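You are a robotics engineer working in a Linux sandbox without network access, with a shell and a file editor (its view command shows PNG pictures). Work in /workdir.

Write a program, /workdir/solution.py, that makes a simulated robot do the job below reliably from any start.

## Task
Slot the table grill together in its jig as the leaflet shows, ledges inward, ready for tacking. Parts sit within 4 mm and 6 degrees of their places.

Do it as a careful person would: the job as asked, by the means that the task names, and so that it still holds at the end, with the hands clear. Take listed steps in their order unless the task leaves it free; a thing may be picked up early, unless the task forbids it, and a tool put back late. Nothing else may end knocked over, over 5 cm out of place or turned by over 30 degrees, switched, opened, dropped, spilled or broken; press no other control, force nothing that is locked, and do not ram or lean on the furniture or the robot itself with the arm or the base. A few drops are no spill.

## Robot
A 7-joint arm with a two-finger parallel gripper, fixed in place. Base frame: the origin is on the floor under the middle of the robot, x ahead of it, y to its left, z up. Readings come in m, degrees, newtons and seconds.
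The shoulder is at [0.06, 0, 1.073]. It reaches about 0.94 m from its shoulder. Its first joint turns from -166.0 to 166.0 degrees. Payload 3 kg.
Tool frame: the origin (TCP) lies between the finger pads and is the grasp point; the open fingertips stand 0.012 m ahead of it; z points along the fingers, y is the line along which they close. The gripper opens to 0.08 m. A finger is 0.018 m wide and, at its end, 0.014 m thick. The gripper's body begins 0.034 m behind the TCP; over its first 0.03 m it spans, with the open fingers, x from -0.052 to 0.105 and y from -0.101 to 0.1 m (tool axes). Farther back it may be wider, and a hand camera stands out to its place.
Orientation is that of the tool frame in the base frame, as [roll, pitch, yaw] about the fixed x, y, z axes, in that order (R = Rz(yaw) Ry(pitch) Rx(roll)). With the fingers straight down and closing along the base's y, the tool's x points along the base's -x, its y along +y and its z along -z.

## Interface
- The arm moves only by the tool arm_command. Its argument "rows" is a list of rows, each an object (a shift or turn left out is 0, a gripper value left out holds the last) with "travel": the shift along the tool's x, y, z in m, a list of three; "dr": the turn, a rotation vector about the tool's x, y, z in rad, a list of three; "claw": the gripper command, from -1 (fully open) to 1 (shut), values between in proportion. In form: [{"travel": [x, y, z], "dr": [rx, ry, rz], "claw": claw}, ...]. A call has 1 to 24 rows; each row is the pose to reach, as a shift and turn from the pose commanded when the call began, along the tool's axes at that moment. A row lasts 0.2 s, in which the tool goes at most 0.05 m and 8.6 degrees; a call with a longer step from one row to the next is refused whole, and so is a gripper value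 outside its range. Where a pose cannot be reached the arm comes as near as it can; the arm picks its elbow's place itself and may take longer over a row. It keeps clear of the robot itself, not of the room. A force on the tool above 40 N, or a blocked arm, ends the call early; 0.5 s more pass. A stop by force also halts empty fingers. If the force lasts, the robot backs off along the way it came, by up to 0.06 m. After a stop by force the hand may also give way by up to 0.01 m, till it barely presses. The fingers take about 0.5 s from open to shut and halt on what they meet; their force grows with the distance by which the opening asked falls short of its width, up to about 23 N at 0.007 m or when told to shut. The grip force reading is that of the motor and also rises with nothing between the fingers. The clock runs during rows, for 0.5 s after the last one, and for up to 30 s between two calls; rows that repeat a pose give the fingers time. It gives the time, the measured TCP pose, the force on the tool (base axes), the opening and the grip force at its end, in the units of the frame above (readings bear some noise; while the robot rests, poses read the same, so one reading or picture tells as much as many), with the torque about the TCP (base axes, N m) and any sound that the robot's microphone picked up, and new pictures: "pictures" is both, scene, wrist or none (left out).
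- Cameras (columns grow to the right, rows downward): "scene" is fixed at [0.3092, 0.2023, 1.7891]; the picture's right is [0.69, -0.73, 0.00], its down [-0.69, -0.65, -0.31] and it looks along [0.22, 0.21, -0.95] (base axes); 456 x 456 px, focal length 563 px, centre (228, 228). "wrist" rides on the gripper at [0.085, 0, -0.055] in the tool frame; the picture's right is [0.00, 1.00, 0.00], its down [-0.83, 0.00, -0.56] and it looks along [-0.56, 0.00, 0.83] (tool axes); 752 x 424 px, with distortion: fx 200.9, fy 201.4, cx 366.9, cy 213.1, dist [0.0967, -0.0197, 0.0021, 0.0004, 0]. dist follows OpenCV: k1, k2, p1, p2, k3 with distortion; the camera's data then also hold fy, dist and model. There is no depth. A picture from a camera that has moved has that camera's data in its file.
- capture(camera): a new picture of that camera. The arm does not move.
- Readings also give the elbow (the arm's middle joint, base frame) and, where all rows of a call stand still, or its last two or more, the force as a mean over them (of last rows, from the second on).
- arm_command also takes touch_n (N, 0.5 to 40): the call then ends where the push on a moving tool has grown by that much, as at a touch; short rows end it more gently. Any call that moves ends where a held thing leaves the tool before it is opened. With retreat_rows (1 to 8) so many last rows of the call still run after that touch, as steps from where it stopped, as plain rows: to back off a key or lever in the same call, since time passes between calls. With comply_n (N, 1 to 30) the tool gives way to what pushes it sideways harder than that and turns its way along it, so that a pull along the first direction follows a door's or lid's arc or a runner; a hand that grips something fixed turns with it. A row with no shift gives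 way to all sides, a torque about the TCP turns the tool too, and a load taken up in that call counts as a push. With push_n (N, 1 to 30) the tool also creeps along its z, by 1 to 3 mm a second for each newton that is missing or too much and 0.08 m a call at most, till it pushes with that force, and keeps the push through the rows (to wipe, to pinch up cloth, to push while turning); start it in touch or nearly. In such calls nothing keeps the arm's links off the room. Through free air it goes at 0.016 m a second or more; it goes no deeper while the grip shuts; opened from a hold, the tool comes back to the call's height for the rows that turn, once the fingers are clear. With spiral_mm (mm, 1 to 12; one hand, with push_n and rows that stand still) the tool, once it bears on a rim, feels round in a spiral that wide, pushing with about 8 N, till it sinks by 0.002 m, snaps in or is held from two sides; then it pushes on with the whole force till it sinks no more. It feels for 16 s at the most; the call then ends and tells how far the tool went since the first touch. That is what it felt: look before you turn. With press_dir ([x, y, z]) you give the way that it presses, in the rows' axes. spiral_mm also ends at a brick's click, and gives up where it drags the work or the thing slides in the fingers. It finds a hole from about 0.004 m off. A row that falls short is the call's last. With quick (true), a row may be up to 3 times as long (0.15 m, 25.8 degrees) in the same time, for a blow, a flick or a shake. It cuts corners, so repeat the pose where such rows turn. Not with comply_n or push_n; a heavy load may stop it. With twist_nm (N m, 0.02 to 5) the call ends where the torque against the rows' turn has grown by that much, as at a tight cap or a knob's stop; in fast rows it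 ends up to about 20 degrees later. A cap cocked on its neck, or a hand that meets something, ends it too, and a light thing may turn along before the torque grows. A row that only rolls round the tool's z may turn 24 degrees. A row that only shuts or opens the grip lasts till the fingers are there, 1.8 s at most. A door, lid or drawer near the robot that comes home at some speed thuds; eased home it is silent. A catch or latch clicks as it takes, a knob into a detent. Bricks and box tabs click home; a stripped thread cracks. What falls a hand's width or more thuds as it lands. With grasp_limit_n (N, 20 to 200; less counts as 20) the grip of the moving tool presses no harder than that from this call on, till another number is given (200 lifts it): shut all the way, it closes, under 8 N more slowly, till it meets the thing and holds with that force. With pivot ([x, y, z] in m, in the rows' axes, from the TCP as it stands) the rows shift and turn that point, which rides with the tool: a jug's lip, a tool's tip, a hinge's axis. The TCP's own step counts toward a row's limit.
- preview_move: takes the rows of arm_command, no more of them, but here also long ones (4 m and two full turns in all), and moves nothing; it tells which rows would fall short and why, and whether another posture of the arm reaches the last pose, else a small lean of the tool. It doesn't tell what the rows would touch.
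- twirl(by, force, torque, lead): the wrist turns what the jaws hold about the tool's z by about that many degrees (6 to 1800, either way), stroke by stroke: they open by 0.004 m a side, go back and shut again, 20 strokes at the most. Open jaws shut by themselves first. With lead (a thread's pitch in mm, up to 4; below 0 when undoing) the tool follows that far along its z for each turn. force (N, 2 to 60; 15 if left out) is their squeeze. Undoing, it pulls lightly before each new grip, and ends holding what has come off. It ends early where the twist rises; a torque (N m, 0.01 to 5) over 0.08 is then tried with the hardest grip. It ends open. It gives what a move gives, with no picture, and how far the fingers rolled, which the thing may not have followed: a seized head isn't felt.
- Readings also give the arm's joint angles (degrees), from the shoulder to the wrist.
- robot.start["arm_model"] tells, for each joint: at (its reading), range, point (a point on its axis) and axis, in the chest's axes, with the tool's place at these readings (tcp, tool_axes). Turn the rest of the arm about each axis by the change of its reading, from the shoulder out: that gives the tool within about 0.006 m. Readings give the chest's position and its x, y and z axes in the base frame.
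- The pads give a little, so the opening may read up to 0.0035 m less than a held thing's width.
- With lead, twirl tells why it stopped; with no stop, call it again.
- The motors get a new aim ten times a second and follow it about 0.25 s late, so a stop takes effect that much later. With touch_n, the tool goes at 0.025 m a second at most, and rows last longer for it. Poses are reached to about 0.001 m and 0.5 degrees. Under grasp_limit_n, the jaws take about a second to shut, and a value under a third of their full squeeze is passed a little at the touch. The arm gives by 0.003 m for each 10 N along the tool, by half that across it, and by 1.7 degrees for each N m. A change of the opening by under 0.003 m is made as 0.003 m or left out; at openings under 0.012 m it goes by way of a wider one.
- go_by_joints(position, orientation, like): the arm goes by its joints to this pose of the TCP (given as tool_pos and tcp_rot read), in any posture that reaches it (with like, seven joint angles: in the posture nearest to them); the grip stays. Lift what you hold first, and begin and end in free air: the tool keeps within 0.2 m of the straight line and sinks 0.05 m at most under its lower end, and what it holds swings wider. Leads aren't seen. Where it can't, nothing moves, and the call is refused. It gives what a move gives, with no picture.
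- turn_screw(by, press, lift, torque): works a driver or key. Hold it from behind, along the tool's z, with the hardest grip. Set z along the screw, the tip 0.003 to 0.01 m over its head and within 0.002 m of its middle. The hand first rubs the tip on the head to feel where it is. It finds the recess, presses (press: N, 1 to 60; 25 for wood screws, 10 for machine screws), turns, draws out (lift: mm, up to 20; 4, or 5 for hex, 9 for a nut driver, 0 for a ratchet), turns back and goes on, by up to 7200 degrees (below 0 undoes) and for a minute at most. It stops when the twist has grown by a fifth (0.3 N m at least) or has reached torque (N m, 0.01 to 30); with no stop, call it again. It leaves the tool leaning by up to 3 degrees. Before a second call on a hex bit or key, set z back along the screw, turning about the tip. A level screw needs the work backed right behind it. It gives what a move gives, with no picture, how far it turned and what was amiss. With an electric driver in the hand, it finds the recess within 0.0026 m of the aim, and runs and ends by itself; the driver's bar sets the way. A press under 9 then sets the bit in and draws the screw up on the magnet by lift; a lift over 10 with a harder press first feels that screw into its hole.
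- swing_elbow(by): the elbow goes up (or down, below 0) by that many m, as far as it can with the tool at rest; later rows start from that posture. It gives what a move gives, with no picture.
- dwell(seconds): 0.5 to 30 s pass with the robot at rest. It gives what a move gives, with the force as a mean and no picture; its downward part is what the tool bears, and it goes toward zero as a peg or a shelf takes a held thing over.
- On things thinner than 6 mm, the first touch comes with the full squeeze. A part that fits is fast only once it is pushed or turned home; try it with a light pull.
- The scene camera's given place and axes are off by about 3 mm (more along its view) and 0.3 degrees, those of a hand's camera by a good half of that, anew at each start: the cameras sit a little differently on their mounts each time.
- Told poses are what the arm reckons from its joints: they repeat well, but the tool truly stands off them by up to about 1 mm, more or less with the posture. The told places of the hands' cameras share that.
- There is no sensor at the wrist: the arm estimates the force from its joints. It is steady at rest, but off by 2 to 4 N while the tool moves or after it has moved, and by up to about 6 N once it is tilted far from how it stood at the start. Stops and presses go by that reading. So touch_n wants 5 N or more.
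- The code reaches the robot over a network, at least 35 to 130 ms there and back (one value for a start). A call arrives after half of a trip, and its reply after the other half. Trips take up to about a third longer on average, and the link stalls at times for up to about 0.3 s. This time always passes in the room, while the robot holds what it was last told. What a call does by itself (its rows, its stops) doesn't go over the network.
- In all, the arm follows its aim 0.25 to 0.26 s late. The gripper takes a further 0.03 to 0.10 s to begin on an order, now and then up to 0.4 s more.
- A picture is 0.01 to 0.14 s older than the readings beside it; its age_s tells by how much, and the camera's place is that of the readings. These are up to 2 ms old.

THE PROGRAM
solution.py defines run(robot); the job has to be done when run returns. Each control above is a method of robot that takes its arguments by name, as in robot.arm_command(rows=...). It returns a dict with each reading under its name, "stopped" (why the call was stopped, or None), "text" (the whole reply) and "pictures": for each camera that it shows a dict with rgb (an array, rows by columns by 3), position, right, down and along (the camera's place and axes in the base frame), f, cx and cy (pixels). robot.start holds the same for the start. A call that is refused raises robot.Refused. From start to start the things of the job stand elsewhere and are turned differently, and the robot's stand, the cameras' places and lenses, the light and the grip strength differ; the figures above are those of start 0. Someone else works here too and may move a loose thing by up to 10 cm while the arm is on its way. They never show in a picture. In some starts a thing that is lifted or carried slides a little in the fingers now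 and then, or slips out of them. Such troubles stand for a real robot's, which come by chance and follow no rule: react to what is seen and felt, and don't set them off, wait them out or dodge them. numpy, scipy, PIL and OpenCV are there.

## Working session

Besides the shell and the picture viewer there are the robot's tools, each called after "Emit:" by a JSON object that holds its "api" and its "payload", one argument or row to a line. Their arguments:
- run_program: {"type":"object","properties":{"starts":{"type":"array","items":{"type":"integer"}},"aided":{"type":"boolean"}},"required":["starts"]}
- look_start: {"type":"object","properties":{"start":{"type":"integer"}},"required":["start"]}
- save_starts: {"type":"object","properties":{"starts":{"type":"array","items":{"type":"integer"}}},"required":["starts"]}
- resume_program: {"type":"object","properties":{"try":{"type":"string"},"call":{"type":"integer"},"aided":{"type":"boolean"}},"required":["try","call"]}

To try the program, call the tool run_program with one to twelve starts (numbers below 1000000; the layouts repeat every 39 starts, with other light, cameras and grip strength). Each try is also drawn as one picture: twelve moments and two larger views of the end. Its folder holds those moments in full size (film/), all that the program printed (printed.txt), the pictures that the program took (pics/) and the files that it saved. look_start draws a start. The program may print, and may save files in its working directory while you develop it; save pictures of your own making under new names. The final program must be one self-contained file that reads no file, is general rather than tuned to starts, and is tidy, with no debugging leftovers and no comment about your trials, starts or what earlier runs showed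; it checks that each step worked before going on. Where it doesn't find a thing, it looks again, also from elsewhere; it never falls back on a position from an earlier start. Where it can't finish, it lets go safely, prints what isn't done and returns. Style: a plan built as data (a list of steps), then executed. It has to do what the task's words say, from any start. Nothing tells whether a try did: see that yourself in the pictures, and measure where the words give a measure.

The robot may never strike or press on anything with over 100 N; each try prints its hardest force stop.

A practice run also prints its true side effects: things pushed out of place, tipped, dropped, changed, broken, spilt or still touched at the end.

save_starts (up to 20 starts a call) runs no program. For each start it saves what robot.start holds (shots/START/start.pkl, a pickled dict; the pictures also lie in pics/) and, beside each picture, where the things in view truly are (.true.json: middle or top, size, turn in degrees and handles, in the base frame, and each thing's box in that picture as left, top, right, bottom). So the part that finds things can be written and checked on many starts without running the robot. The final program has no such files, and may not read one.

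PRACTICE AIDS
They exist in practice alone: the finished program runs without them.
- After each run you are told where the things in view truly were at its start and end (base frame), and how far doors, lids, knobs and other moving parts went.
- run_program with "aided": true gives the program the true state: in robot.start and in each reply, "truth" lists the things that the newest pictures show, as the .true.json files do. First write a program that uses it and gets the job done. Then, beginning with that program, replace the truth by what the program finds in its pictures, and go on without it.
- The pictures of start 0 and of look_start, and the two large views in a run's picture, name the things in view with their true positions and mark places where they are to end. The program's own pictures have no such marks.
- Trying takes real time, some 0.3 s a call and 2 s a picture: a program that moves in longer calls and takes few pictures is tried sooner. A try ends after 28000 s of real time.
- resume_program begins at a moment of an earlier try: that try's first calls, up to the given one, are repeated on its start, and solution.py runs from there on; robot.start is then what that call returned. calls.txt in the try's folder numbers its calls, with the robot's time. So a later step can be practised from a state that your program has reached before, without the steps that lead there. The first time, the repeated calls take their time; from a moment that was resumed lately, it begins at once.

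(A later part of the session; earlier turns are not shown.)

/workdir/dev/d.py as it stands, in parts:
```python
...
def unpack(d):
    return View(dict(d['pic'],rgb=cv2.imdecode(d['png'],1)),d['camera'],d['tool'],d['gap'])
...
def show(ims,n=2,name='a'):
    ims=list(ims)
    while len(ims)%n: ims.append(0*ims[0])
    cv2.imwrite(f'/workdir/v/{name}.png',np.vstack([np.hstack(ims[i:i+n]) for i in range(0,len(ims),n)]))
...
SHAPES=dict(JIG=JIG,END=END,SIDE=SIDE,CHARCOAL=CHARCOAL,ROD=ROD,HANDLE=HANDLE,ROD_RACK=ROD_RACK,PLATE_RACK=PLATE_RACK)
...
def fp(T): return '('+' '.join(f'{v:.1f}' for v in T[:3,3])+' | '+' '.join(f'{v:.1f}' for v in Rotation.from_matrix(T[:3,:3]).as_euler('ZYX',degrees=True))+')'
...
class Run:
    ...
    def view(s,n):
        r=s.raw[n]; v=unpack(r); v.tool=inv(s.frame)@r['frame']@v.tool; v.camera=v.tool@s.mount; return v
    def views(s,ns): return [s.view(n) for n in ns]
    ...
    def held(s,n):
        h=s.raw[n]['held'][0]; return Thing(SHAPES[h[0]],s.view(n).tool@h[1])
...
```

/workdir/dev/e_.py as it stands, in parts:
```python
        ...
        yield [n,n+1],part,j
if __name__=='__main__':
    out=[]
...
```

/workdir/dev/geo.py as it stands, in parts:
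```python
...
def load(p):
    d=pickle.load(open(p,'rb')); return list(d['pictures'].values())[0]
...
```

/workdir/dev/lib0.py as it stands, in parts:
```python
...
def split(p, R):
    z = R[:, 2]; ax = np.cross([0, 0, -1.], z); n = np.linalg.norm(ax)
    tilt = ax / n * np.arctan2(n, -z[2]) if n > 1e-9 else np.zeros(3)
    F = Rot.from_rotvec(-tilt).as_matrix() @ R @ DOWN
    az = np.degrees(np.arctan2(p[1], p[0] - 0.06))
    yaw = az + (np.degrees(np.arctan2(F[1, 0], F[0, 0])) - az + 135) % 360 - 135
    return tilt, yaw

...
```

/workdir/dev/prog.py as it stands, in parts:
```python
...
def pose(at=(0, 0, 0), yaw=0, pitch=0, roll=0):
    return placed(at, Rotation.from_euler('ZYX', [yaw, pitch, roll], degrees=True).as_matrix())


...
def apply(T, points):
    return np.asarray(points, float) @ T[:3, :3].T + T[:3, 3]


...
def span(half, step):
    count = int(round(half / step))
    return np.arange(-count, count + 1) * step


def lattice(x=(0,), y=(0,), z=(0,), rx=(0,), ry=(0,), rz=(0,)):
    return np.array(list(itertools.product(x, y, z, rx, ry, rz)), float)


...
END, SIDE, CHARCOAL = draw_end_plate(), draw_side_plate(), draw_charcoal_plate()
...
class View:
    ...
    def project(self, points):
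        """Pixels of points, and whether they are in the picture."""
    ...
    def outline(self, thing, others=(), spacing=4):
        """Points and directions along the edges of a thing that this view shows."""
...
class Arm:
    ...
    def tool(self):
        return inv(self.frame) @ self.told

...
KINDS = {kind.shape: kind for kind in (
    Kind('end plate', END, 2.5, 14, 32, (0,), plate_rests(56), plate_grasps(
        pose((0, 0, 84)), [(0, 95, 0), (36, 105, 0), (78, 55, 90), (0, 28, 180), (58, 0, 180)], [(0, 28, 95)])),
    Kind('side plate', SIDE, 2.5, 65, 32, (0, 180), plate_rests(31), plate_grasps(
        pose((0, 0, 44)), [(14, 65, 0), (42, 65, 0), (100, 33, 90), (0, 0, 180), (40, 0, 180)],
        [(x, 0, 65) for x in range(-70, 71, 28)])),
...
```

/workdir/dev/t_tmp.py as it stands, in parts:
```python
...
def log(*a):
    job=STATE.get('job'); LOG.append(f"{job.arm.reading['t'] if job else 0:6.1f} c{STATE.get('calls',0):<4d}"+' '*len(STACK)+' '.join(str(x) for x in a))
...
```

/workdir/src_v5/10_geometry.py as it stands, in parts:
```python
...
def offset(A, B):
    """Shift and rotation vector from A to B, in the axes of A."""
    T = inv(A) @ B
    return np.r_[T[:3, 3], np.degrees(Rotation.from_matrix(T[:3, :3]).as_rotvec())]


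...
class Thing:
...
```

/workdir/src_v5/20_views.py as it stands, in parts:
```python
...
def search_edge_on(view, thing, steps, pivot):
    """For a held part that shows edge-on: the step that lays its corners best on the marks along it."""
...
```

View /workdir/runs/050_start500/film.png

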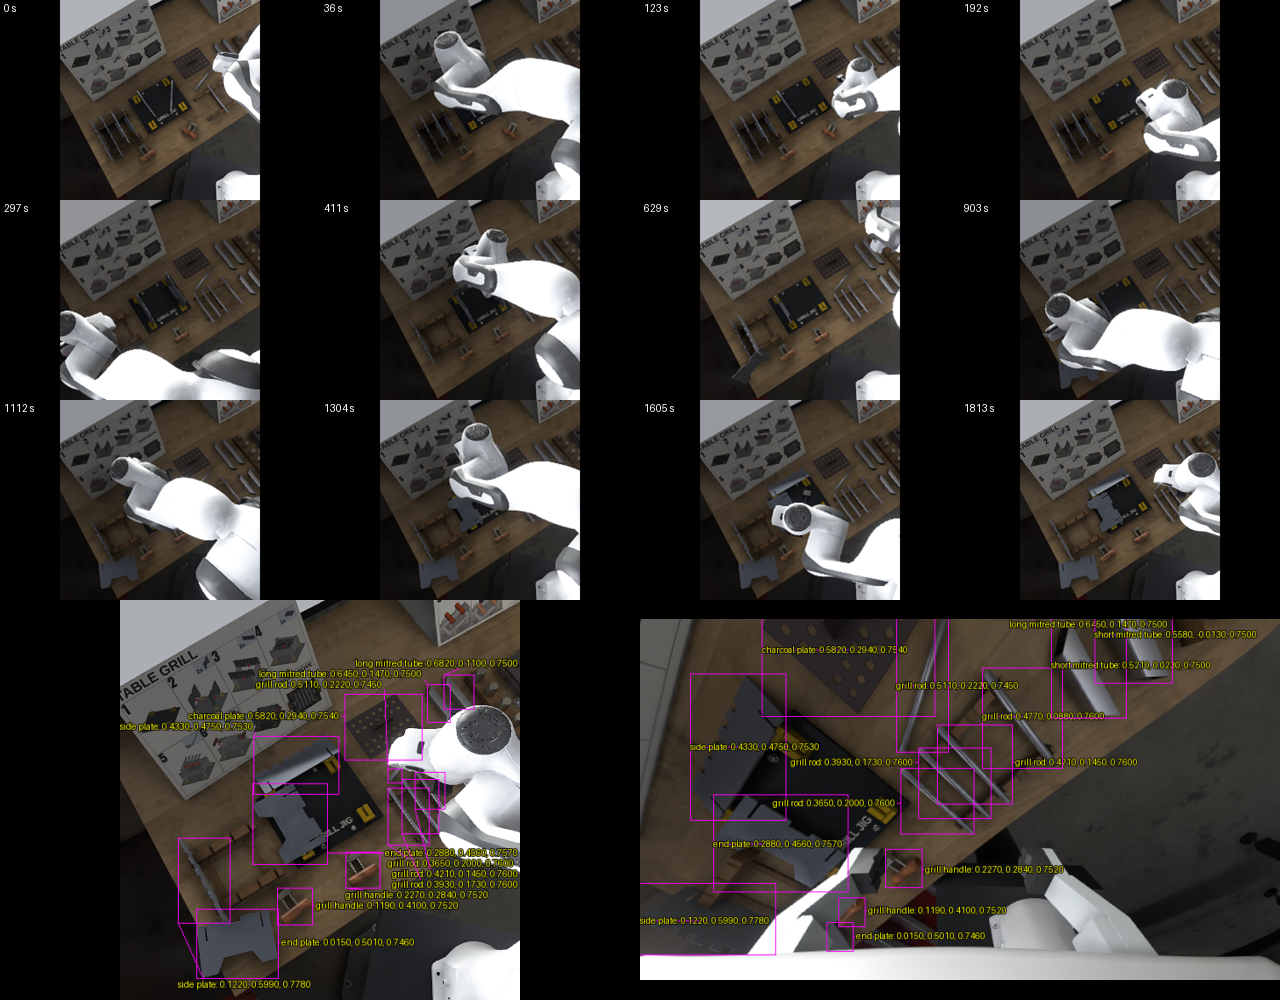

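```bash
cd /workdir; sed -n 205,322p runs/050_start500/log.txt | cut -c1-170 | grep -v " \. " | head -90; grep -n "def search_edge_on" -A32 src/*.py
```

```text
 272.6 c109  put END(0.0 80.0 8.0 | 180.0 0.0 0.0)s0.00 14 None
 272.6 c109   hover END(0.0 80.0 8.0 | 180.0 0.0 0.0)s0.00 14
 282.1 c112     look 31 tool(-1.5 80.5 144.0 | 0.2 0.3 0.1) gap 3.0
 282.1 c112    read_grip -> None END(-0.5 -0.0 84.6 | 0.0 0.1 180.0)s0.00  
 282.1 c112   hover -> (0.0 80.0 8.0 | 180.0 0.0 0.0)  
 282.1 c112   line_up (0.0 80.0 27.0 | 180.0 0.0 0.0)
 284.8 c114   line_up -> [ 1.  -0.2 -0.5]  
 284.8 c114   lower (0.0 80.0 8.0 | 180.0 0.0 0.0) [ 1.  -0.2 -0.5] 2
 284.8 c114    feel_to (0.0 80.0 6.0 | 180.0 0.0 0.0) [ 1.  -0.2 -0.5]
 287.4 c115        STOP stopped in row 9: touch tool(-0.1 79.5 93.2 | 0.1 0.2 0.1) F [1.2, -1.4, -2.5] gap 3.0 []
 287.4 c115    feel_to -> 2.56  
 287.4 c115   release
 290.4 c117  put -> True  
 290.4 c117  check END(0.0 80.0 8.0 | 180.0 0.0 0.0)s0.00
 292.6 c119   look 32 tool(-0.1 35.3 170.0 | 0.2 0.3 0.1) gap 79.9
 292.6 c119   inspect END(0.0 80.0 8.0 | 180.0 0.0 0.0)s0.00 [v32] -> END(0.8 79.6 8.9 | -180.0 0.3 -2.7)s0.62 OK 
 292.6 c119  check -> True  
 292.6 c119 fit -> None  cpu 5
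 292.6 c119 fit SIDE(60.0 0.0 48.0 | 90.0 0.0 0.0)s0.00
 292.6 c119  loosen SIDE(-20.1 253.9 6.8 | -0.0 -0.1 -0.2)s0.31
 292.6 c119   locate SIDE(-20.1 253.9 6.8 | -0.0 -0.1 -0.2)s0.31
 297.2 c121    look 33 tool(-20.0 309.9 145.5 | 0.2 0.3 0.1) gap 79.9
 300.1 c123    look 34 tool(-19.9 199.6 145.4 | 0.2 0.3 0.1) gap 79.9
 300.1 c123   locate -> None  cpu 4
 300.1 c123  loosen -> None  cpu 4
 300.1 c123  take SIDE(-20.1 253.9 6.5 | -0.0 -0.2 -0.2)s0.31 SIDE(60.0 0.0 48.0 | 90.0 0.0 0.0)s0.00
 300.1 c123   pick SIDE(-20.1 253.9 6.5 | -0.0 -0.2 -0.2)s0.31 G(0.0 0.0 44.0 | 0.0 0.0 0.0) o16 w3 a0 c0.0
 310.3 c127  put SIDE(60.0 0.0 48.0 | 90.0 0.0 0.0)s0.00 65 <bound method Job.mesh_side_plate of <<run_path>.Job object at 0x7f20dbfb9550>>
 310.3 c127   hover SIDE(60.0 0.0 48.0 | 90.0 0.0 0.0)s0.00 65
 318.0 c130     look 35 tool(59.6 0.1 194.3 | 89.7 0.0 0.2) gap 3.0
 318.0 c130    read_grip -> None SIDE(1.4 0.0 42.8 | 180.0 -7.8 180.0)s0.00  
 318.0 c130   hover -> (60.0 0.0 48.0 | 90.0 0.0 0.0)  
 318.0 c130   mesh_side_plate (60.0 0.0 48.0 | 90.0 0.0 0.0)
 318.0 c130    line_up (60.0 -3.6 122.5 | 90.0 3.2 0.0)
 320.2 c131    line_up -> [ 0. -0.  0.]  
 320.2 c131    lower (60.0 -3.6 76.5 | 90.0 3.2 0.0) [ 0. -0.  0.]
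 320.2 c131     feel_to (60.0 -3.6 76.5 | 90.0 3.2 0.0) [ 0. -0.  0.]
 324.3 c132     feel_to -> 0.34  
 324.3 c132    feel_to (60.0 -0.3 76.5 | 90.0 3.2 0.0) [ 0. -0.  0.] 2
 325.3 c133    feel_to -> -0.76  
 325.3 c133    lower (60.0 -0.3 72.0 | 90.0 0.0 0.0) [ 0. -0.  0.]
 325.3 c133     feel_to (60.0 -0.3 72.0 | 90.0 0.0 0.0) [ 0. -0.  0.]
 326.8 c134         STOP stopped in row 2: touch tool(60.4 -4.6 116.4 | 89.9 -6.9 0.2) F [-0.2, -1.4, -3.2] gap 3.0 []
 326.8 c134     feel_to -> 1.75  
 326.8 c134    feel_to (60.0 0.0 70.0 | 90.0 0.0 0.0) [ 0. -0.  0.] 2
 328.0 c135        STOP stopped in row 2: touch tool(59.9 -4.4 116.2 | 90.0 -6.8 -0.2) F [1.8, -1.0, -4.6] gap 3.0 []
 328.0 c135    feel_to -> 3.54  
 328.0 c135   mesh_side_plate -> [ 0. -0.  0.]  
 328.0 c135   lower (60.0 0.0 48.0 | 90.0 0.0 0.0) [ 0. -0.  0.] 2
 328.0 c135    feel_to (60.0 0.0 46.0 | 90.0 0.0 0.0) [ 0. -0.  0.]
 329.2 c136        STOP stopped in row 3: touch tool(60.2 -4.2 116.2 | 89.9 -6.8 -0.0) F [2.8, -0.8, -3.2] gap 3.0 []
 329.2 c136    feel_to -> 27.54  
 330.7 c138    feel_to (60.0 0.0 46.0 | 90.0 0.0 0.0) [-1.4 -0.   0. ]
 332.2 c139        STOP stopped in row 4: touch tool(59.2 -3.9 116.3 | 90.0 -7.6 -0.3) F [4.1, -1.6, -5.9] gap 3.0 []
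 332.2 c139    feel_to -> 27.69  
 333.7 c141    feel_to (60.0 0.0 46.0 | 90.0 0.0 0.0) [ 1.4 -0.   0. ]
 335.1 c142        STOP stopped in row 4: touch tool(60.7 -4.5 116.3 | 90.1 -8.1 0.3) F [1.2, -2.9, -5.9] gap 3.0 []
 335.1 c142    feel_to -> 27.73  
 336.6 c144    feel_to (60.0 0.0 46.0 | 90.0 0.0 0.0) [0.  1.4 0. ]
 338.1 c145        STOP stopped in row 4: touch tool(60.2 -3.9 116.3 | 90.1 -8.0 0.0) F [1.2, -1.5, -3.0] gap 3.0 []
 338.1 c145    feel_to -> 27.72  
 339.6 c147    feel_to (60.0 0.0 46.0 | 90.0 0.0 0.0) [ 0.  -1.4  0. ]
 342.6 c148        STOP stopped in row 12: touch tool(59.9 -4.7 96.6 | 90.0 -8.3 -0.2) F [-0.5, 1.7, -3.0] gap 3.0 []
 342.6 c148    feel_to -> 8.05  
 344.2 c150    feel_to (60.0 0.0 46.0 | 90.0 0.0 0.0) [-1.4  1.4  0. ]
 345.7 c151        STOP stopped in row 5: touch tool(59.2 -3.6 95.5 | 90.0 -7.8 0.1) F [-2.0, 0.6, -2.7] gap 3.0 []
 345.7 c151    feel_to -> 6.91  
 347.2 c153    feel_to (60.0 0.0 46.0 | 90.0 0.0 0.0) [ 1.4 -1.4  0. ]
 348.7 c154        STOP stopped in row 4: touch tool(60.2 -4.3 95.6 | 89.7 -7.9 -0.1) F [-2.3, -1.6, -1.1] gap 3.0 []
 348.7 c154    feel_to -> 7.02  
 350.2 c156    feel_to (60.0 0.0 46.0 | 90.0 0.0 0.0) [1.4 1.4 0. ]
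 351.8 c157        STOP stopped in row 5: touch tool(60.9 -3.9 95.1 | 90.1 -7.7 0.2) F [-3.2, -3.3, -1.4] gap 3.0 []
 351.8 c157    feel_to -> 6.50  
 353.4 c159    feel_to (60.0 0.0 46.0 | 90.0 0.0 0.0) [-1.4 -1.4  0. ]
 354.8 c160        STOP stopped in row 4: touch tool(59.9 -4.4 95.6 | 90.3 -7.9 -0.2) F [-1.6, 1.2, -2.1] gap 3.0 []
 354.8 c160    feel_to -> 7.02  
 354.8 c160   lower !! Trouble the side plate would not go down
 354.8 c160   hover SIDE(60.0 0.0 48.0 | 90.0 0.0 0.0)s0.00 65
 358.1 c162     look 36 tool(60.1 -6.2 192.3 | 90.2 -8.0 0.2) gap 3.0
 358.1 c162    read_grip -> None SIDE(1.4 0.0 41.3 | 180.0 -18.8 180.0)s0.00  
 358.1 c162   hover -> (60.0 0.0 48.0 | 90.0 0.0 0.0)  
 358.1 c162   mesh_side_plate (60.0 0.0 48.0 | 90.0 0.0 0.0)
src/20_views.py:193:def search_edge_on(view, thing, steps, pivot):
src/20_views.py-194-    """For a held part that shows edge-on: the step that lays its corners best on the marks along it."""
src/20_views.py-195-    points, directions = view.outline(thing, spacing=2)
src/20_views.py-196-    marks = apply(inv(thing.pose), points[abs(directions @ thing.pose[:3, 1]) > 0.95])
src/20_views.py-197-    marks = marks[abs(marks[:, 1]) < 1.6] * (1, 0, 1)
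src/20_views.py-198-    marks = marks[np.unique(np.round(marks), axis=0, return_index=True)[1]]
src/20_views.py-199-    light = cv2.GaussianBlur(np.log(view.colour + 15), None, 0.7)
src/20_views.py-200-    change = cv2.GaussianBlur(np.sqrt(norm(cv2.Sobel(light, -1, 0, 1), axis=2)), None, 0.6, sigmaY=1.2) - 0.45
src/20_views.py-201-    turns = Rotation.from_rotvec(np.radians(steps[:, 3:])).as_matrix().transpose(0, 2, 1)
src/20_views.py-202-    pixels, inside = view.project(apply(thing.pose, (marks - pivot) @ turns + pivot + steps[:, None, :3]))
src/20_views.py-203-    at = np.round(pixels).astype(int) * inside[..., None]
src/20_views.py-204-    scores = np.sum(change[at[..., 1], at[..., 0]] * inside, 1) / max(len(marks), 2)
src/20_views.py-205-    return steps[np.argmax(scores - abs(steps) @ (0.008, 0, 0.001, 0, 0.008, 0))]
src/20_views.py-206-
src/20_views.py-207-
src/20_views.py-208-def best_fit(views, guesses, spread, others=(), **options):
src/20_views.py-209-    return max((refine(views, guess, spread, others, **options) for guess in guesses), key=lambda t: t.score)
src/20_views.py-210-
src/20_views.py-211-
src/20_views.py-212-def calibrate(views, jig):
src/20_views.py-213-    """The jig's pose and the hand camera's pose on the tool that agree with all views."""
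src/20_views.py-214-    stiffness = 1 / np.square(np.r_[50, 50, 20, 0.02, 0.02, 10, 3, 3, 3, 0.3, 0.3, 0.3, [0.35] * 3 * len(views)])
src/20_views.py-215-    state = np.zeros(len(stiffness))
src/20_views.py-216-    for reach in (7, 6, 5, 4, 3, 2, 1.5, 1.5):
src/20_views.py-217-        normal, pull, scores = np.diag(stiffness), -stiffness * state, []
src/20_views.py-218-        T = jig @ nudge(state[:6])
src/20_views.py-219-        for i, view in enumerate(views):
src/20_views.py-220-            own = slice(12 + 3 * i, 15 + 3 * i)
src/20_views.py-221-            view.camera = shifted(view.tool, *state[own]) @ MOUNT @ nudge(state[6:12])
src/20_views.py-222-            points, directions = view.outline(Thing(JIG, T))
src/20_views.py-223-            if not len(points):
src/20_views.py-224-                raise Trouble('the jig is not in view')
src/20_views.py-225-            way, weight, slope = view.match(points, directions, reach)
```

```bash
cd /workdir/dev; sed -n 70,100p d.py; cat > c_.py <<'E'
from d import *
r=Run('050_start500')
ims=[]
for n in range(28,42):
    print(n,r.raw[n]['stack'],r.raw[n]['t'])
for n in (32,35,36,37):
    v=r.view(n); ims.append(cv2.convertScaleAbs(v.rgb[:,:,::-1],alpha=1.5))
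show(ims,2)
E
python c_.py
```

```text
        for k in kinds: out+=[Thing(PLACES[t[0]][1].shape if k=='fitted' else SHAPES[t[0]],t[1]) for t in r[k]]
        return out
    def held(s,n):
        h=s.raw[n]['held'][0]; return Thing(SHAPES[h[0]],s.view(n).tool@h[1])
    def truth(s,n,shape): return truth_of(dict(truth=s.raw[n]['truth'],frame=s.frame),shape)
    def job(s,n):
        j=Job(Fake(),[p for _,p in PLACES]); j.arm.frame=s.frame; j.arm.mount=s.mount; r=s.raw[n]
        j.fixtures=s.things(n,['fixtures']); j.loose=s.things(n,['loose']); j.fitted={PLACES[i][1]:Thing(PLACES[i][1].shape,T) for i,T in r['fitted']}
        j.clutter=r.get('clutter',s.d['clutter']); j.bench=s.d['bench']; j.arm.aim=s.frame@s.view(n).tool; return j
28 ['fit', 'check'] 249.8
29 ['fit', 'loosen', 'locate'] 254.6
30 ['fit', 'loosen', 'locate'] 257.6
31 ['fit', 'put', 'hover', 'read_grip'] 282.1
32 ['fit', 'check'] 292.6
33 ['fit', 'loosen', 'locate'] 297.2
34 ['fit', 'loosen', 'locate'] 300.1
35 ['fit', 'put', 'hover', 'read_grip'] 318.0
36 ['fit', 'put', 'hover', 'read_grip'] 358.1
37 ['fit', 'put', 'hover', 'read_grip'] 391.5
38 ['fit', 'loosen', 'locate'] 441.9
39 ['fit', 'loosen', 'locate'] 444.8
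40 ['fit', 'put', 'hover', 'read_grip'] 467.1
41 ['fit', 'put', 'hover', 'read_grip'] 517.9
```

View /workdir/v/a.png

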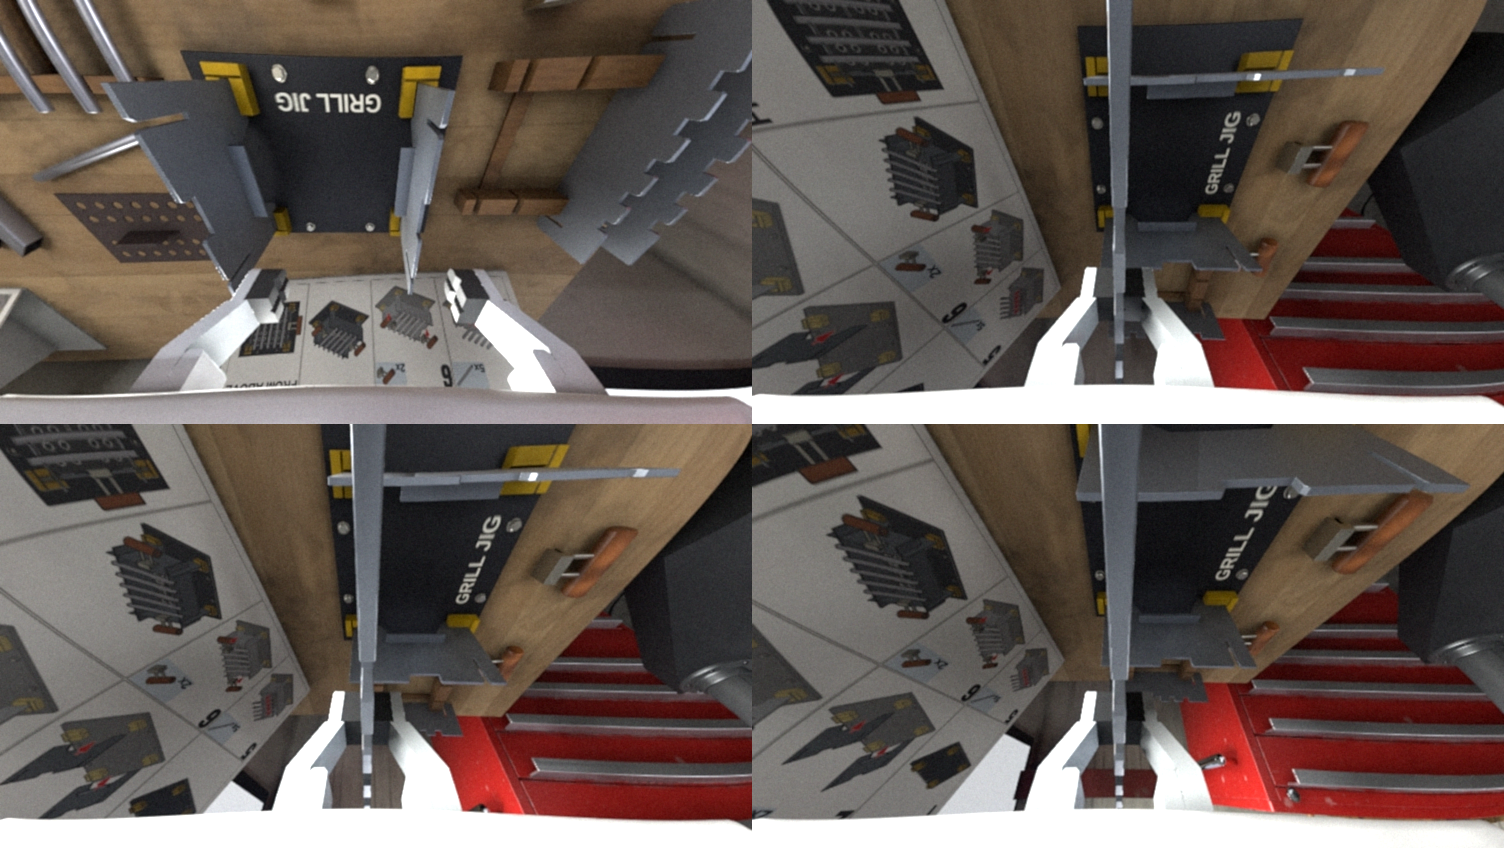

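```bash
cd /workdir/dev; cat > c_.py <<'E'
from d import *
def marks_of(view,thing):
    points, directions = view.outline(thing, spacing=2)
    marks = apply(inv(thing.pose), points[abs(directions @ thing.pose[:3, 1]) > 0.95])
    marks = marks[abs(marks[:, 1]) < 1.6] * (1, 0, 1)
    return marks[np.unique(np.round(marks), axis=0, return_index=True)[1]]
def scores(view,thing,steps,pivot):
    marks=marks_of(view,thing)
    light = cv2.GaussianBlur(np.log(view.colour + 15), None, 0.7)
    change = cv2.GaussianBlur(np.sqrt(norm(cv2.Sobel(light, -1, 0, 1), axis=2)), None, 0.6, sigmaY=1.2) - 0.45
    turns = Rotation.from_rotvec(np.radians(steps[:, 3:])).as_matrix().transpose(0, 2, 1)
    pixels, inside = view.project(apply(thing.pose, (marks - pivot) @ turns + pivot + steps[:, None, :3]))
    at = np.round(pixels).astype(int) * inside[..., None]
    return np.sum(change[at[..., 1], at[..., 0]] * inside, 1) / max(len(marks), 2),pixels,marks
if __name__=='__main__':
  ims=[]
  for run,ns in (('050_start500',(35,40,36)),('050_start512',None),('050_start516',None)):
    r=Run(run)
    if ns is None: ns=[n for n,x in enumerate(r.raw) if x['stack'][-1]=='read_grip' and x['held'][0][0]=='SIDE'][:1]
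    for n in ns:
        v=r.view(n); h=r.held(n); pads=inv(r.raw[n]['held'][0][1])[:3,3]
        steps=lattice(span(8, 0.5), z=np.arange(-KINDS[SIDE].slide,2,.5), ry=span(12, 0.5))
        s,px,marks=scores(v,h,steps,pads); tot=s-abs(steps) @ (0.008, 0, 0.001, 0, 0.008, 0)
        k=np.argmax(tot); near=np.flatnonzero(abs(steps).max(1)<=2); k0=near[np.argmax(tot[near])]
        print(run,n,fp(r.raw[n]['held'][0][1]),len(marks),'best',steps[k],round(s[k],2),round(tot[k],2),'near0',steps[k0],round(s[k0],2),round(tot[k0],2))
        if n==35: print(marks)
        K=4; im=cv2.convertScaleAbs(cv2.resize(v.rgb[:,:,::-1],None,fx=K,fy=K,interpolation=cv2.INTER_CUBIC),alpha=1.4)
        for kk,c,dx in ((k,(0,0,255),-50),(k0,(0,255,0),50)):
            for q in px[kk]:
                x,y=((q+.5)*K).astype(int); cv2.line(im,(x+dx,y),(x+int(dx*1.6),y),c,2)
        ims.append(im[170*K:400*K,(367-35)*K:(367+35)*K])
  show(ims,5)
E
python c_.py
```

```text
050_start500 35 (-0.2 0.0 44.2 | 180.0 0.2 180.0) 13 best [4.5 0.  1.  0.  8.  0. ] 0.48 0.38 near0 [ 0.5  0.   0.   0.  -0.5  0. ] 0.38 0.37
[[-62.4  -0.   65. ]
 [-50.6  -0.   56. ]
 [-50.6  -0.   63. ]
 [-49.6  -0.   65. ]
 [-34.4  -0.   65. ]
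 [-22.6  -0.   63. ]
 [-21.6  -0.   65. ]
 [ -6.4  -0.   65. ]
 [  5.4  -0.   63. ]
 [  6.4  -0.   65. ]
 [ 21.6  -0.   65. ]
 [ 33.4  -0.   63. ]
 [ 34.4  -0.   65. ]]
050_start500 40 (-1.0 0.0 44.3 | 180.0 -0.0 180.0) 13 best [3.5 0.  1.5 0.  8.  0. ] 0.48 0.38 near0 [-0.5  0.   0.5  0.  -0.5  0. ] 0.37 0.36
050_start500 36 (1.4 0.0 42.8 | 180.0 -7.8 180.0) 14 best [ 8.   0.   1.5  0.  11.   0. ] 0.9 0.75 near0 [-2.  0. -2.  0. -2.  0.] 0.47 0.43
050_start512 32 (0.1 0.0 44.2 | 180.0 0.2 180.0) 13 best [0.  0.  0.5 0.  0.  0. ] 0.51 0.51 near0 [0.  0.  0.5 0.  0.  0. ] 0.51 0.51
050_start516 32 (-1.4 0.0 44.5 | 180.0 0.2 180.0) 13 best [-0.5  0.   0.   0.   0.5  0. ] 0.58 0.57 near0 [-0.5  0.   0.   0.   0.5  0. ] 0.58 0.57
```

View /workdir/v/a.png

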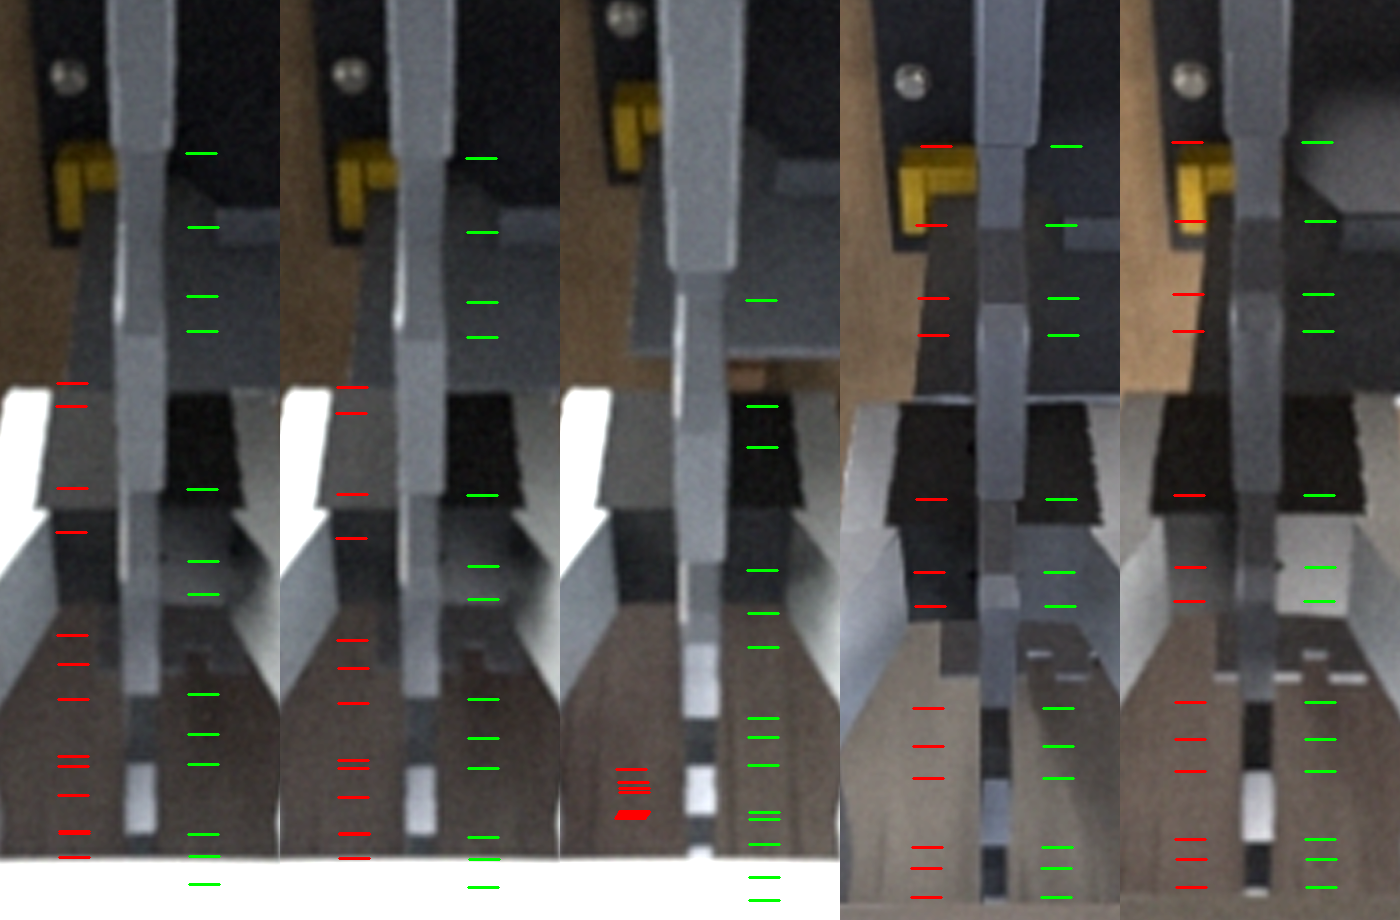

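```bash
cd /workdir/dev; nproc; sed -n 100,192p ../src/20_views.py; grep -n "Kind(" ../src/50_grasps.py; cat > e_.py <<'E'
from d import *
from multiprocessing import Pool
def one(p):
    name=p.split('/')[-2]; out=[]
    try:
        r=Run(name); log=open(r.dir+'/log.txt').read().split('\n')
        for n,x in enumerate(r.raw):
            if x['stack'] and x['stack'][-1]=='read_grip' and x['held'][0][0] in('SIDE','END'):
                i=next(i for i,l in enumerate(log) if f' look {n} ' in l)
                after=[l for l in log[i+1:i+400]]
                j=next((k for k,l in enumerate(after) if ' put ' in l or 'read_grip' in l and k>2),len(after)-1)
                out.append(dict(run=name,n=n,raw={k:x[k] for k in('png','camera','tool','gap','pic')},mount=r.mount,shape=x['held'][0][0],held=x['held'][0][1],res=after[0][12:].strip(),stops=sum('STOP' in l for l in after[:j]),end=after[j][12:].strip()[:60],truth=x['truth'],frame=x['frame']))
    except Exception as e: print(name,e)
    return out
with Pool(6) as p: D=sum(p.map(one,sorted(glob.glob('/workdir/runs/0[2-5]*/views.pkl'))),[])
pickle.dump(D,open('grips.pkl','wb')); print(len(D),len({d['run'] for d in D}))
E
time python e_.py | tail -5
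```

```text
2

    def outline(self, thing, others=(), spacing=4):
        """Points and directions along the edges of a thing that this view shows."""
        lines = apply(thing.pose, thing.shape.lines(apply(inv(thing.pose), self.eye)))
        length = norm(np.diff(self.project(lines)[0], axis=1)[:, 0], axis=1)
        counts = np.where(length > 1.2, np.clip(np.round(length / spacing), 1, 80), 0).astype(int)
        lines = np.repeat(lines, counts, 0)
        along = np.concatenate([(np.arange(n) + 0.5) / max(n, 1) for n in counts])[:, None]
        points = lines[:, 0] + along * (lines[:, 1] - lines[:, 0])
        seen = self.project(points)[1]
        for blocker in (thing, self.fingers, *others):
            seen[seen] = ~hidden(points[seen], self.eye, blocker.mesh)
        return points[seen], unit(lines[seen, 1] - lines[seen, 0])

    def match(self, points, directions, reach):
        """For edge points: the way to the picture's edge, its weight, and the pixels per mm moved."""
        pixels = self.project(points)[0]
        along = unit(self.project(points + 0.1 * directions)[0] - pixels)
        across = along[:, ::-1] * (-1, 1)
        slope = np.sum((self.project(points[:, None] + 0.01 * np.eye(3))[0] - pixels[:, None])
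                       * across[:, None], -1) / 0.01
        steps = span(np.ceil(reach) + 2, 0.5)
        line = pixels[:, None] + steps[:, None] * across[:, None]
        profile = sum(cv2.remap(self.colour, (line + k * along[:, None]).astype(np.float32), None, cv2.INTER_CUBIC)
                      for k in (-1, 0, 1)) / 3
        change = norm(profile[:, 2:] - profile[:, :-2], axis=2) * 4.6 / np.sqrt(profile.mean((1, 2)) + 10)[:, None]
        before, here, after = change[:, :-2], change[:, 1:-1], change[:, 2:]
        strength = np.where((here >= before) & (here > after) & (here > 4), here, 0)
        way = steps[2:-2] + 0.25 * (before - after) / np.minimum(before - 2 * here + after, -1e-6) * (strength > 0)
        best = np.argmax(np.minimum(strength, 40) * np.exp(-0.5 * (way / (0.6 * reach)) ** 2), 1)[:, None]
        way, strength = np.take_along_axis(way, best, 1)[:, 0], np.take_along_axis(strength, best, 1)[:, 0]
        weight = np.minimum(strength / 12, 1) * (abs(way) < reach) / (1 + (way / (0.4 * reach)) ** 2)
        return way, weight, slope

    @cached_property
    def edges(self):
        """For eight directions, how clearly an edge runs that way near each pixel."""
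        smooth = cv2.GaussianBlur(16 * np.sqrt(self.colour + 8), None, 0.7)
        dx, dy = cv2.Sobel(smooth, -1, 1, 0) / 4, cv2.Sobel(smooth, -1, 0, 1) / 4
        maps = []
        for turn in np.arange(8) * np.pi / 8:
            across = norm(dy * np.cos(turn) - dx * np.sin(turn), axis=2)
            along = norm(dx * np.cos(turn) + dy * np.sin(turn), axis=2)
            clear = np.clip((across - 1.5 * along - 3) / 25, 0, 1).astype(np.float32)
            maps.append(np.round(255 * cv2.GaussianBlur(clear, None, 1.1)).astype(np.uint8))
        return np.array(maps)


def screw(points, slope, T):
    """Pixels per mm and per degree that the frame T moves, carrying the points."""
    return np.c_[slope @ T[:3, :3], np.radians(np.cross(points - T[:3, 3], slope) @ T[:3, :3])]


def refine(views, thing, spread, others=(), reaches=(4, 3, 2, 1.5)):
    """Fit a thing's edges to the views; spread says how far each of its six freedoms may be off."""
    stiffness = 1 / np.square(spread, dtype=float)
    T, weights = thing.pose, []
    for reach in reaches:
        normal, pull, weights = np.diag(stiffness), -stiffness * offset(thing.pose, T), [np.zeros(10)]
        for view in views:
            points, directions = view.outline(Thing(thing.shape, T), others)
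            if len(points):
                way, weight, slope = view.match(points, directions, reach)
                rows = screw(points, slope, T)
                normal, pull = normal + rows.T @ (rows * weight[:, None]), pull + rows.T @ (weight * way)
                weights.append(weight)
        T = T @ nudge(np.linalg.solve(normal, pull))
    return Thing(thing.shape, T, np.concatenate(weights).mean())


def search(views, thing, steps, others=(), keep=2, pivot=(0, 0, 0)):
    """The few distinct steps about a pivot in the thing that lay its edges best on those of the views."""
    turns = Rotation.from_rotvec(np.radians(steps[:, 3:])).as_matrix().transpose(0, 2, 1)
    frame, total = thing.pose @ pose(pivot), np.zeros(len(steps))
    for view in views:
        points, directions = view.outline(thing, others)
        some = np.random.default_rng(0).permutation(len(points))[:160]
        local = apply(inv(frame), np.stack([points[some], points[some] + 0.1 * directions[some]]))
        for part in np.array_split(np.arange(len(steps)), len(steps) // 100 + 1):
            pixels, inside = view.project(apply(frame, local[:, None] @ turns[part] + steps[part, None, :3]))
            run = pixels[1] - pixels[0]
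            way = np.round(np.arctan2(run[..., 1], run[..., 0]) * 8 / np.pi).astype(int) % 8
            at = np.round(pixels[0]).astype(int) * inside[0, ..., None]
            total[part] += np.sum(view.edges[way, at[..., 1], at[..., 0]] * inside[0], 1, dtype=float)
    grain = np.array([np.diff(np.unique(axis)).max(initial=0) for axis in steps.T])
    best = []
    for _ in range(keep):
        step = steps[np.argmax(total)]
        best.append(Thing(thing.shape, frame @ nudge(step) @ inv(pose(pivot))))
        total[(abs(steps - step) <= 1.5 * grain).all(1)] = -1
    return best


198:    Kind('end plate', END, 2.5, 14, 32, (0,), plate_rests(56), plate_grasps(
200:    Kind('side plate', SIDE, 2.5, 65, 32, (0, 180), plate_rests(31), plate_grasps(
203:    Kind('charcoal plate', CHARCOAL, 2.5, 60, 10, (0, 180), [Rest(np.eye(4), 0, 60)], charcoal_grasps()),
204:    Kind('rod', ROD, 0.9, 10, 8, (0, 180), [Rest(pose((0, 0, 5)), 0, 20)], rod_grasps()),
205:    Kind('handle', HANDLE, 0.8, 24, 10, (0,),
540 137
real	0m6.436s
user	0m3.245s
sys	0m4.403s
```

```bash
cd /workdir/dev; grep -n "def draw_end\|def draw_side" -A14 ../src/10_geometry.py | head -60; grep -n "def project" -A14 ../src/20_views.py; cat > e_.py <<'E'
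from d import *
D=pickle.load(open('grips.pkl','rb'))
def view_of(d):
    v=unpack(d['raw']); v.camera=v.tool@d['mount']; return v
if __name__=='__main__':
  t=time.time()
  for i,d in enumerate(D):
    v=view_of(d); h=Thing(SHAPES[d['shape']],v.tool@d['held']); pads=inv(d['held'])[:3,3]
    d['old']=search_edge_on(v,h,lattice(span(8,.5),z=np.arange(-32,2,.5),ry=span(12,.5)),pads) if 0 else None
    res=np.array([float(x) for x in d['res'].split('(')[1].split(')')[0].replace('|','').split()])
    R=pose(res[:3],*res[3:]); d['logged']=offset(d['held']@pose(pads),R@pose(pads))
    if abs(d['logged']).max()>1: print(i,d['run'],d['n'],d['shape'],fp(d['held']),np.round(d['logged'][[0,2,4]],1),d['stops'],d['end'][:30])
  pickle.dump(D,open('grips.pkl','wb'))
E
time python e_.py
```

```text
226:def draw_end_plate():
227-    half = [(30, 28), (46, 0), (75.5, 0), (78, 2.5), (78, 105), (63.8, 105), (61.8, 102), (61.8, 70),
228-            (58.2, 70), (58.2, 102), (56.2, 105), (17, 105), (15.5, 103.5), (15.5, 95)]
229-    return Shape(creases=True).prism(mirrored(half), 'xz', (-1.5, 1.5)).box((-35, 35), (1.5, 13.5), (42, 45))
230-
231-
232:def draw_side_plate():
233-    half = [(76.2, 0), (78.2, 3), (78.2, 30), (81.8, 30), (81.8, 3), (83.8, 0), (96, 0), (100, 4), (100, 65)]
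234-    notch = [(6.4, 65), (5.4, 63), (5.4, 56)]
235-    half += [(at + x, z) for at in (56, 28) for x, z in mirrored(notch)] + notch
236-    return Shape(creases=True).prism(mirrored(half), 'xz', (-1.5, 1.5))
237-
238-
239-def draw_tab(shape):
240-    return shape.prism(mirrored([(28, 3), (23, 28)]), 'xz', (-2, 2))
241-
242-
243-def draw_charcoal_plate():
244-    shape = Shape().box((-76.3, 76.3), (-56.3, 56.3), (0, 3))
245-    for x, y in itertools.product(span(59.1, 19.7), (-39.6, -19.8, 19.8, 39.6)):
246-        shape.ring((x, y), -4.2, 'xy', 3)
73:    def project(self, points):
74-        """Pixels of points, and whether they are in the picture."""
75-        local = apply(inv(self.camera), points)
76-        depth = np.maximum(local[..., 2], 0.1)
77-        x, y = local[..., 0] / depth, local[..., 1] / depth
78-        k1, k2, p1, p2 = self.distortion[:4]
79-        r2 = np.minimum(x * x + y * y, 4)
80-        gain = 1 + k1 * r2 + k2 * r2 * r2
81-        bent = np.stack([x * gain + 2 * p1 * x * y + p2 * (r2 + 2 * x * x),
82-                         y * gain + 2 * p2 * x * y + p1 * (r2 + 2 * y * y)], -1)
83-        pixels = np.clip(bent * self.focal + self.centre, -4000, 4000)
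84-        inside = (depth > 10) & (r2 < 3) & (pixels > 5).all(-1)
85-        return pixels, inside & (pixels < (self.rgb.shape[1] - 6, CLEAR_ROWS)).all(-1)
86-
87-    def ground(self, rows, columns, height):
4 020_start1 110 END (-17.6 0.0 99.8 | 180.0 -8.8 180.0) [-6. -8.  3.] 9 read_grip -> None END(7.7 0.0 
5 020_start1 111 END (-5.2 0.0 107.6 | -180.0 -11.8 -180.0) [-7.   2.5  3.5] 9 read_grip -> None END(22.3 0.0
6 020_start1 112 END (7.7 0.0 103.8 | -180.0 -15.3 -180.0) [ 6.   3.9 12. ] 9 put !! Trouble the end plate w
7 020_start1 113 END (22.3 0.0 97.7 | -180.0 -27.3 -180.0) [ 2.6 -1.   1.5] 9 read_grip -> None END(26.9 0.0
8 020_start1 114 END (23.0 0.0 99.1 | -180.0 -28.8 -180.0) [-0.   8.   4.5] 9 read_grip -> None END(26.9 0.0
10 020_start1 116 END (26.9 0.0 89.9 | -180.0 -33.3 -180.0) [-5.5 -0.5 -1.5] 9 read_grip -> None END(29.4 0.0
12 020_start1 118 END (29.4 0.0 88.0 | -180.0 -31.8 -180.0) [ 3.5  9.5 -9. ] 0 put -> False
22 020_start3 60 END (-34.8 0.0 93.6 | 0.0 0.3 180.0) [0.5 2.  2.5] 4 put -> True
30 021_start2 6 SIDE (0.8 0.0 41.2 | 180.0 7.5 180.0) [-1.6  5.  -9. ] 1 put -> True
140 027_start59 31 END (0.3 0.0 83.8 | 0.0 0.1 180.0) [-2.6 -8.5 -3. ] 0 put -> True
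242 038_start308 54 END (0.1 0.0 84.5 | 0.0 -0.0 180.0) [ 5.4  1.5 -2.5] 9 read_grip -> None END(-2.2 -0.
243 038_start308 55 END (9.2 0.0 82.9 | 0.0 2.5 180.0) [-3.5 -1.   5.5] 1 put -> True
303 041_start381 26 END (0.2 0.0 83.0 | 0.0 -0.0 180.0) [ 3.5 -0.5 -0. ] 2 put -> True
315 041_start384 25 END (0.4 0.0 84.0 | 180.0 -0.4 180.0) [2.4 1.5 2.5] 9 read_grip -> None END(11.2 0.0
316 041_start384 26 END (1.6 0.0 82.4 | -180.0 -2.9 -180.0) [-7.5  0.5  1.5] 9 read_grip -> None END(11.2 -0.
389 043_start426 26 END (0.3 0.0 84.4 | 0.0 0.1 180.0) [ 1.5 -7.  -5. ] 0 put -> True
433 045_start476 37 SIDE (-0.4 0.0 44.2 | 180.0 -0.1 180.0) [ -1.5 -30.   -1. ] 3 read_grip -> None SIDE(7.0 -0.
434 045_start476 38 SIDE (0.4 -0.0 74.1 | -180.0 0.9 -180.0) [ 0.5 -0.   5.5] 11 read_grip -> None SIDE(7.0 -0.
484 050_start500 35 SIDE (-0.2 0.0 44.2 | 180.0 0.2 180.0) [4.5 1.  8. ] 11 read_grip -> None SIDE(1.4 0.0
485 050_start500 36 SIDE (1.4 0.0 42.8 | 180.0 -7.8 180.0) [ 8.   1.5 11. ] 9 read_grip -> None SIDE(2.6 0.0
486 050_start500 37 SIDE (1.4 0.0 41.3 | 180.0 -18.8 180.0) [-0.1 -3.6 -0. ] 9 put !! Trouble the side plate 
487 050_start500 40 SIDE (-1.0 0.0 44.3 | 180.0 -0.0 180.0) [3.5 1.5 8. ] 14 read_grip -> None SIDE(7.7 0.0
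488 050_start500 41 SIDE (1.7 0.0 42.5 | 180.0 -8.0 180.0) [ 2.9 -1.  12. ] 9 read_grip -> None SIDE(2.6 0.0
489 050_start500 42 SIDE (7.7 0.0 42.7 | 180.0 -20.0 180.0) [ 5.9 -0.5  0.5] 9 put !! Trouble the side plate 
491 050_start500 65 SIDE (0.4 0.0 44.3 | 180.0 -0.1 180.0) [5.  0.5 7.5] 9 read_grip -> None SIDE(-3.2 0.
492 050_start500 66 SIDE (1.2 0.0 43.4 | 180.0 -7.6 180.0) [ 3.5  1.5 -1. ] 9 read_grip -> None SIDE(-3.2 0.
494 050_start500 70 SIDE (2.7 0.0 58.6 | 0.0 14.9 180.0) [ -6.5   1.5 -12. ] 8 put -> True
495 050_start500 76 SIDE (-0.3 0.0 44.4 | 0.0 -0.0 180.0) [-3.   1.5 -8. ] 9 read_grip -> None SIDE(8.8 0.0
496 050_start500 77 SIDE (2.9 0.0 42.6 | 0.0 8.0 180.0) [ 3.5  1.  -3.5] 9 read_grip -> None SIDE(16.3 0.
497 050_start500 78 SIDE (8.8 0.0 40.8 | 0.0 11.5 180.0) [ -1.1  -4.5 -11. ] 9 put !! Trouble the side plate 
499 050_start500 82 SIDE (3.3 -0.0 58.9 | 0.0 14.8 180.0) [ -8.    1.5 -11.5] 0 put -> True
500 050_start500 88 SIDE (-0.0 0.0 44.7 | 180.0 -0.2 180.0) [7.5 1.5 4.5] 9 read_grip -> None SIDE(-4.6 0.
501 050_start500 89 SIDE (-4.0 0.0 43.1 | 180.0 -4.7 180.0) [3.5 1.  4. ] 9 read_grip -> None SIDE(-7.1 0.
502 050_start500 90 SIDE (-4.6 0.0 42.5 | 180.0 -8.7 180.0) [6.4 1.5 5.5] 9 put !! Trouble the side plate 
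real	0m5.414s
user	0m5.144s
sys	0m0.373s
```

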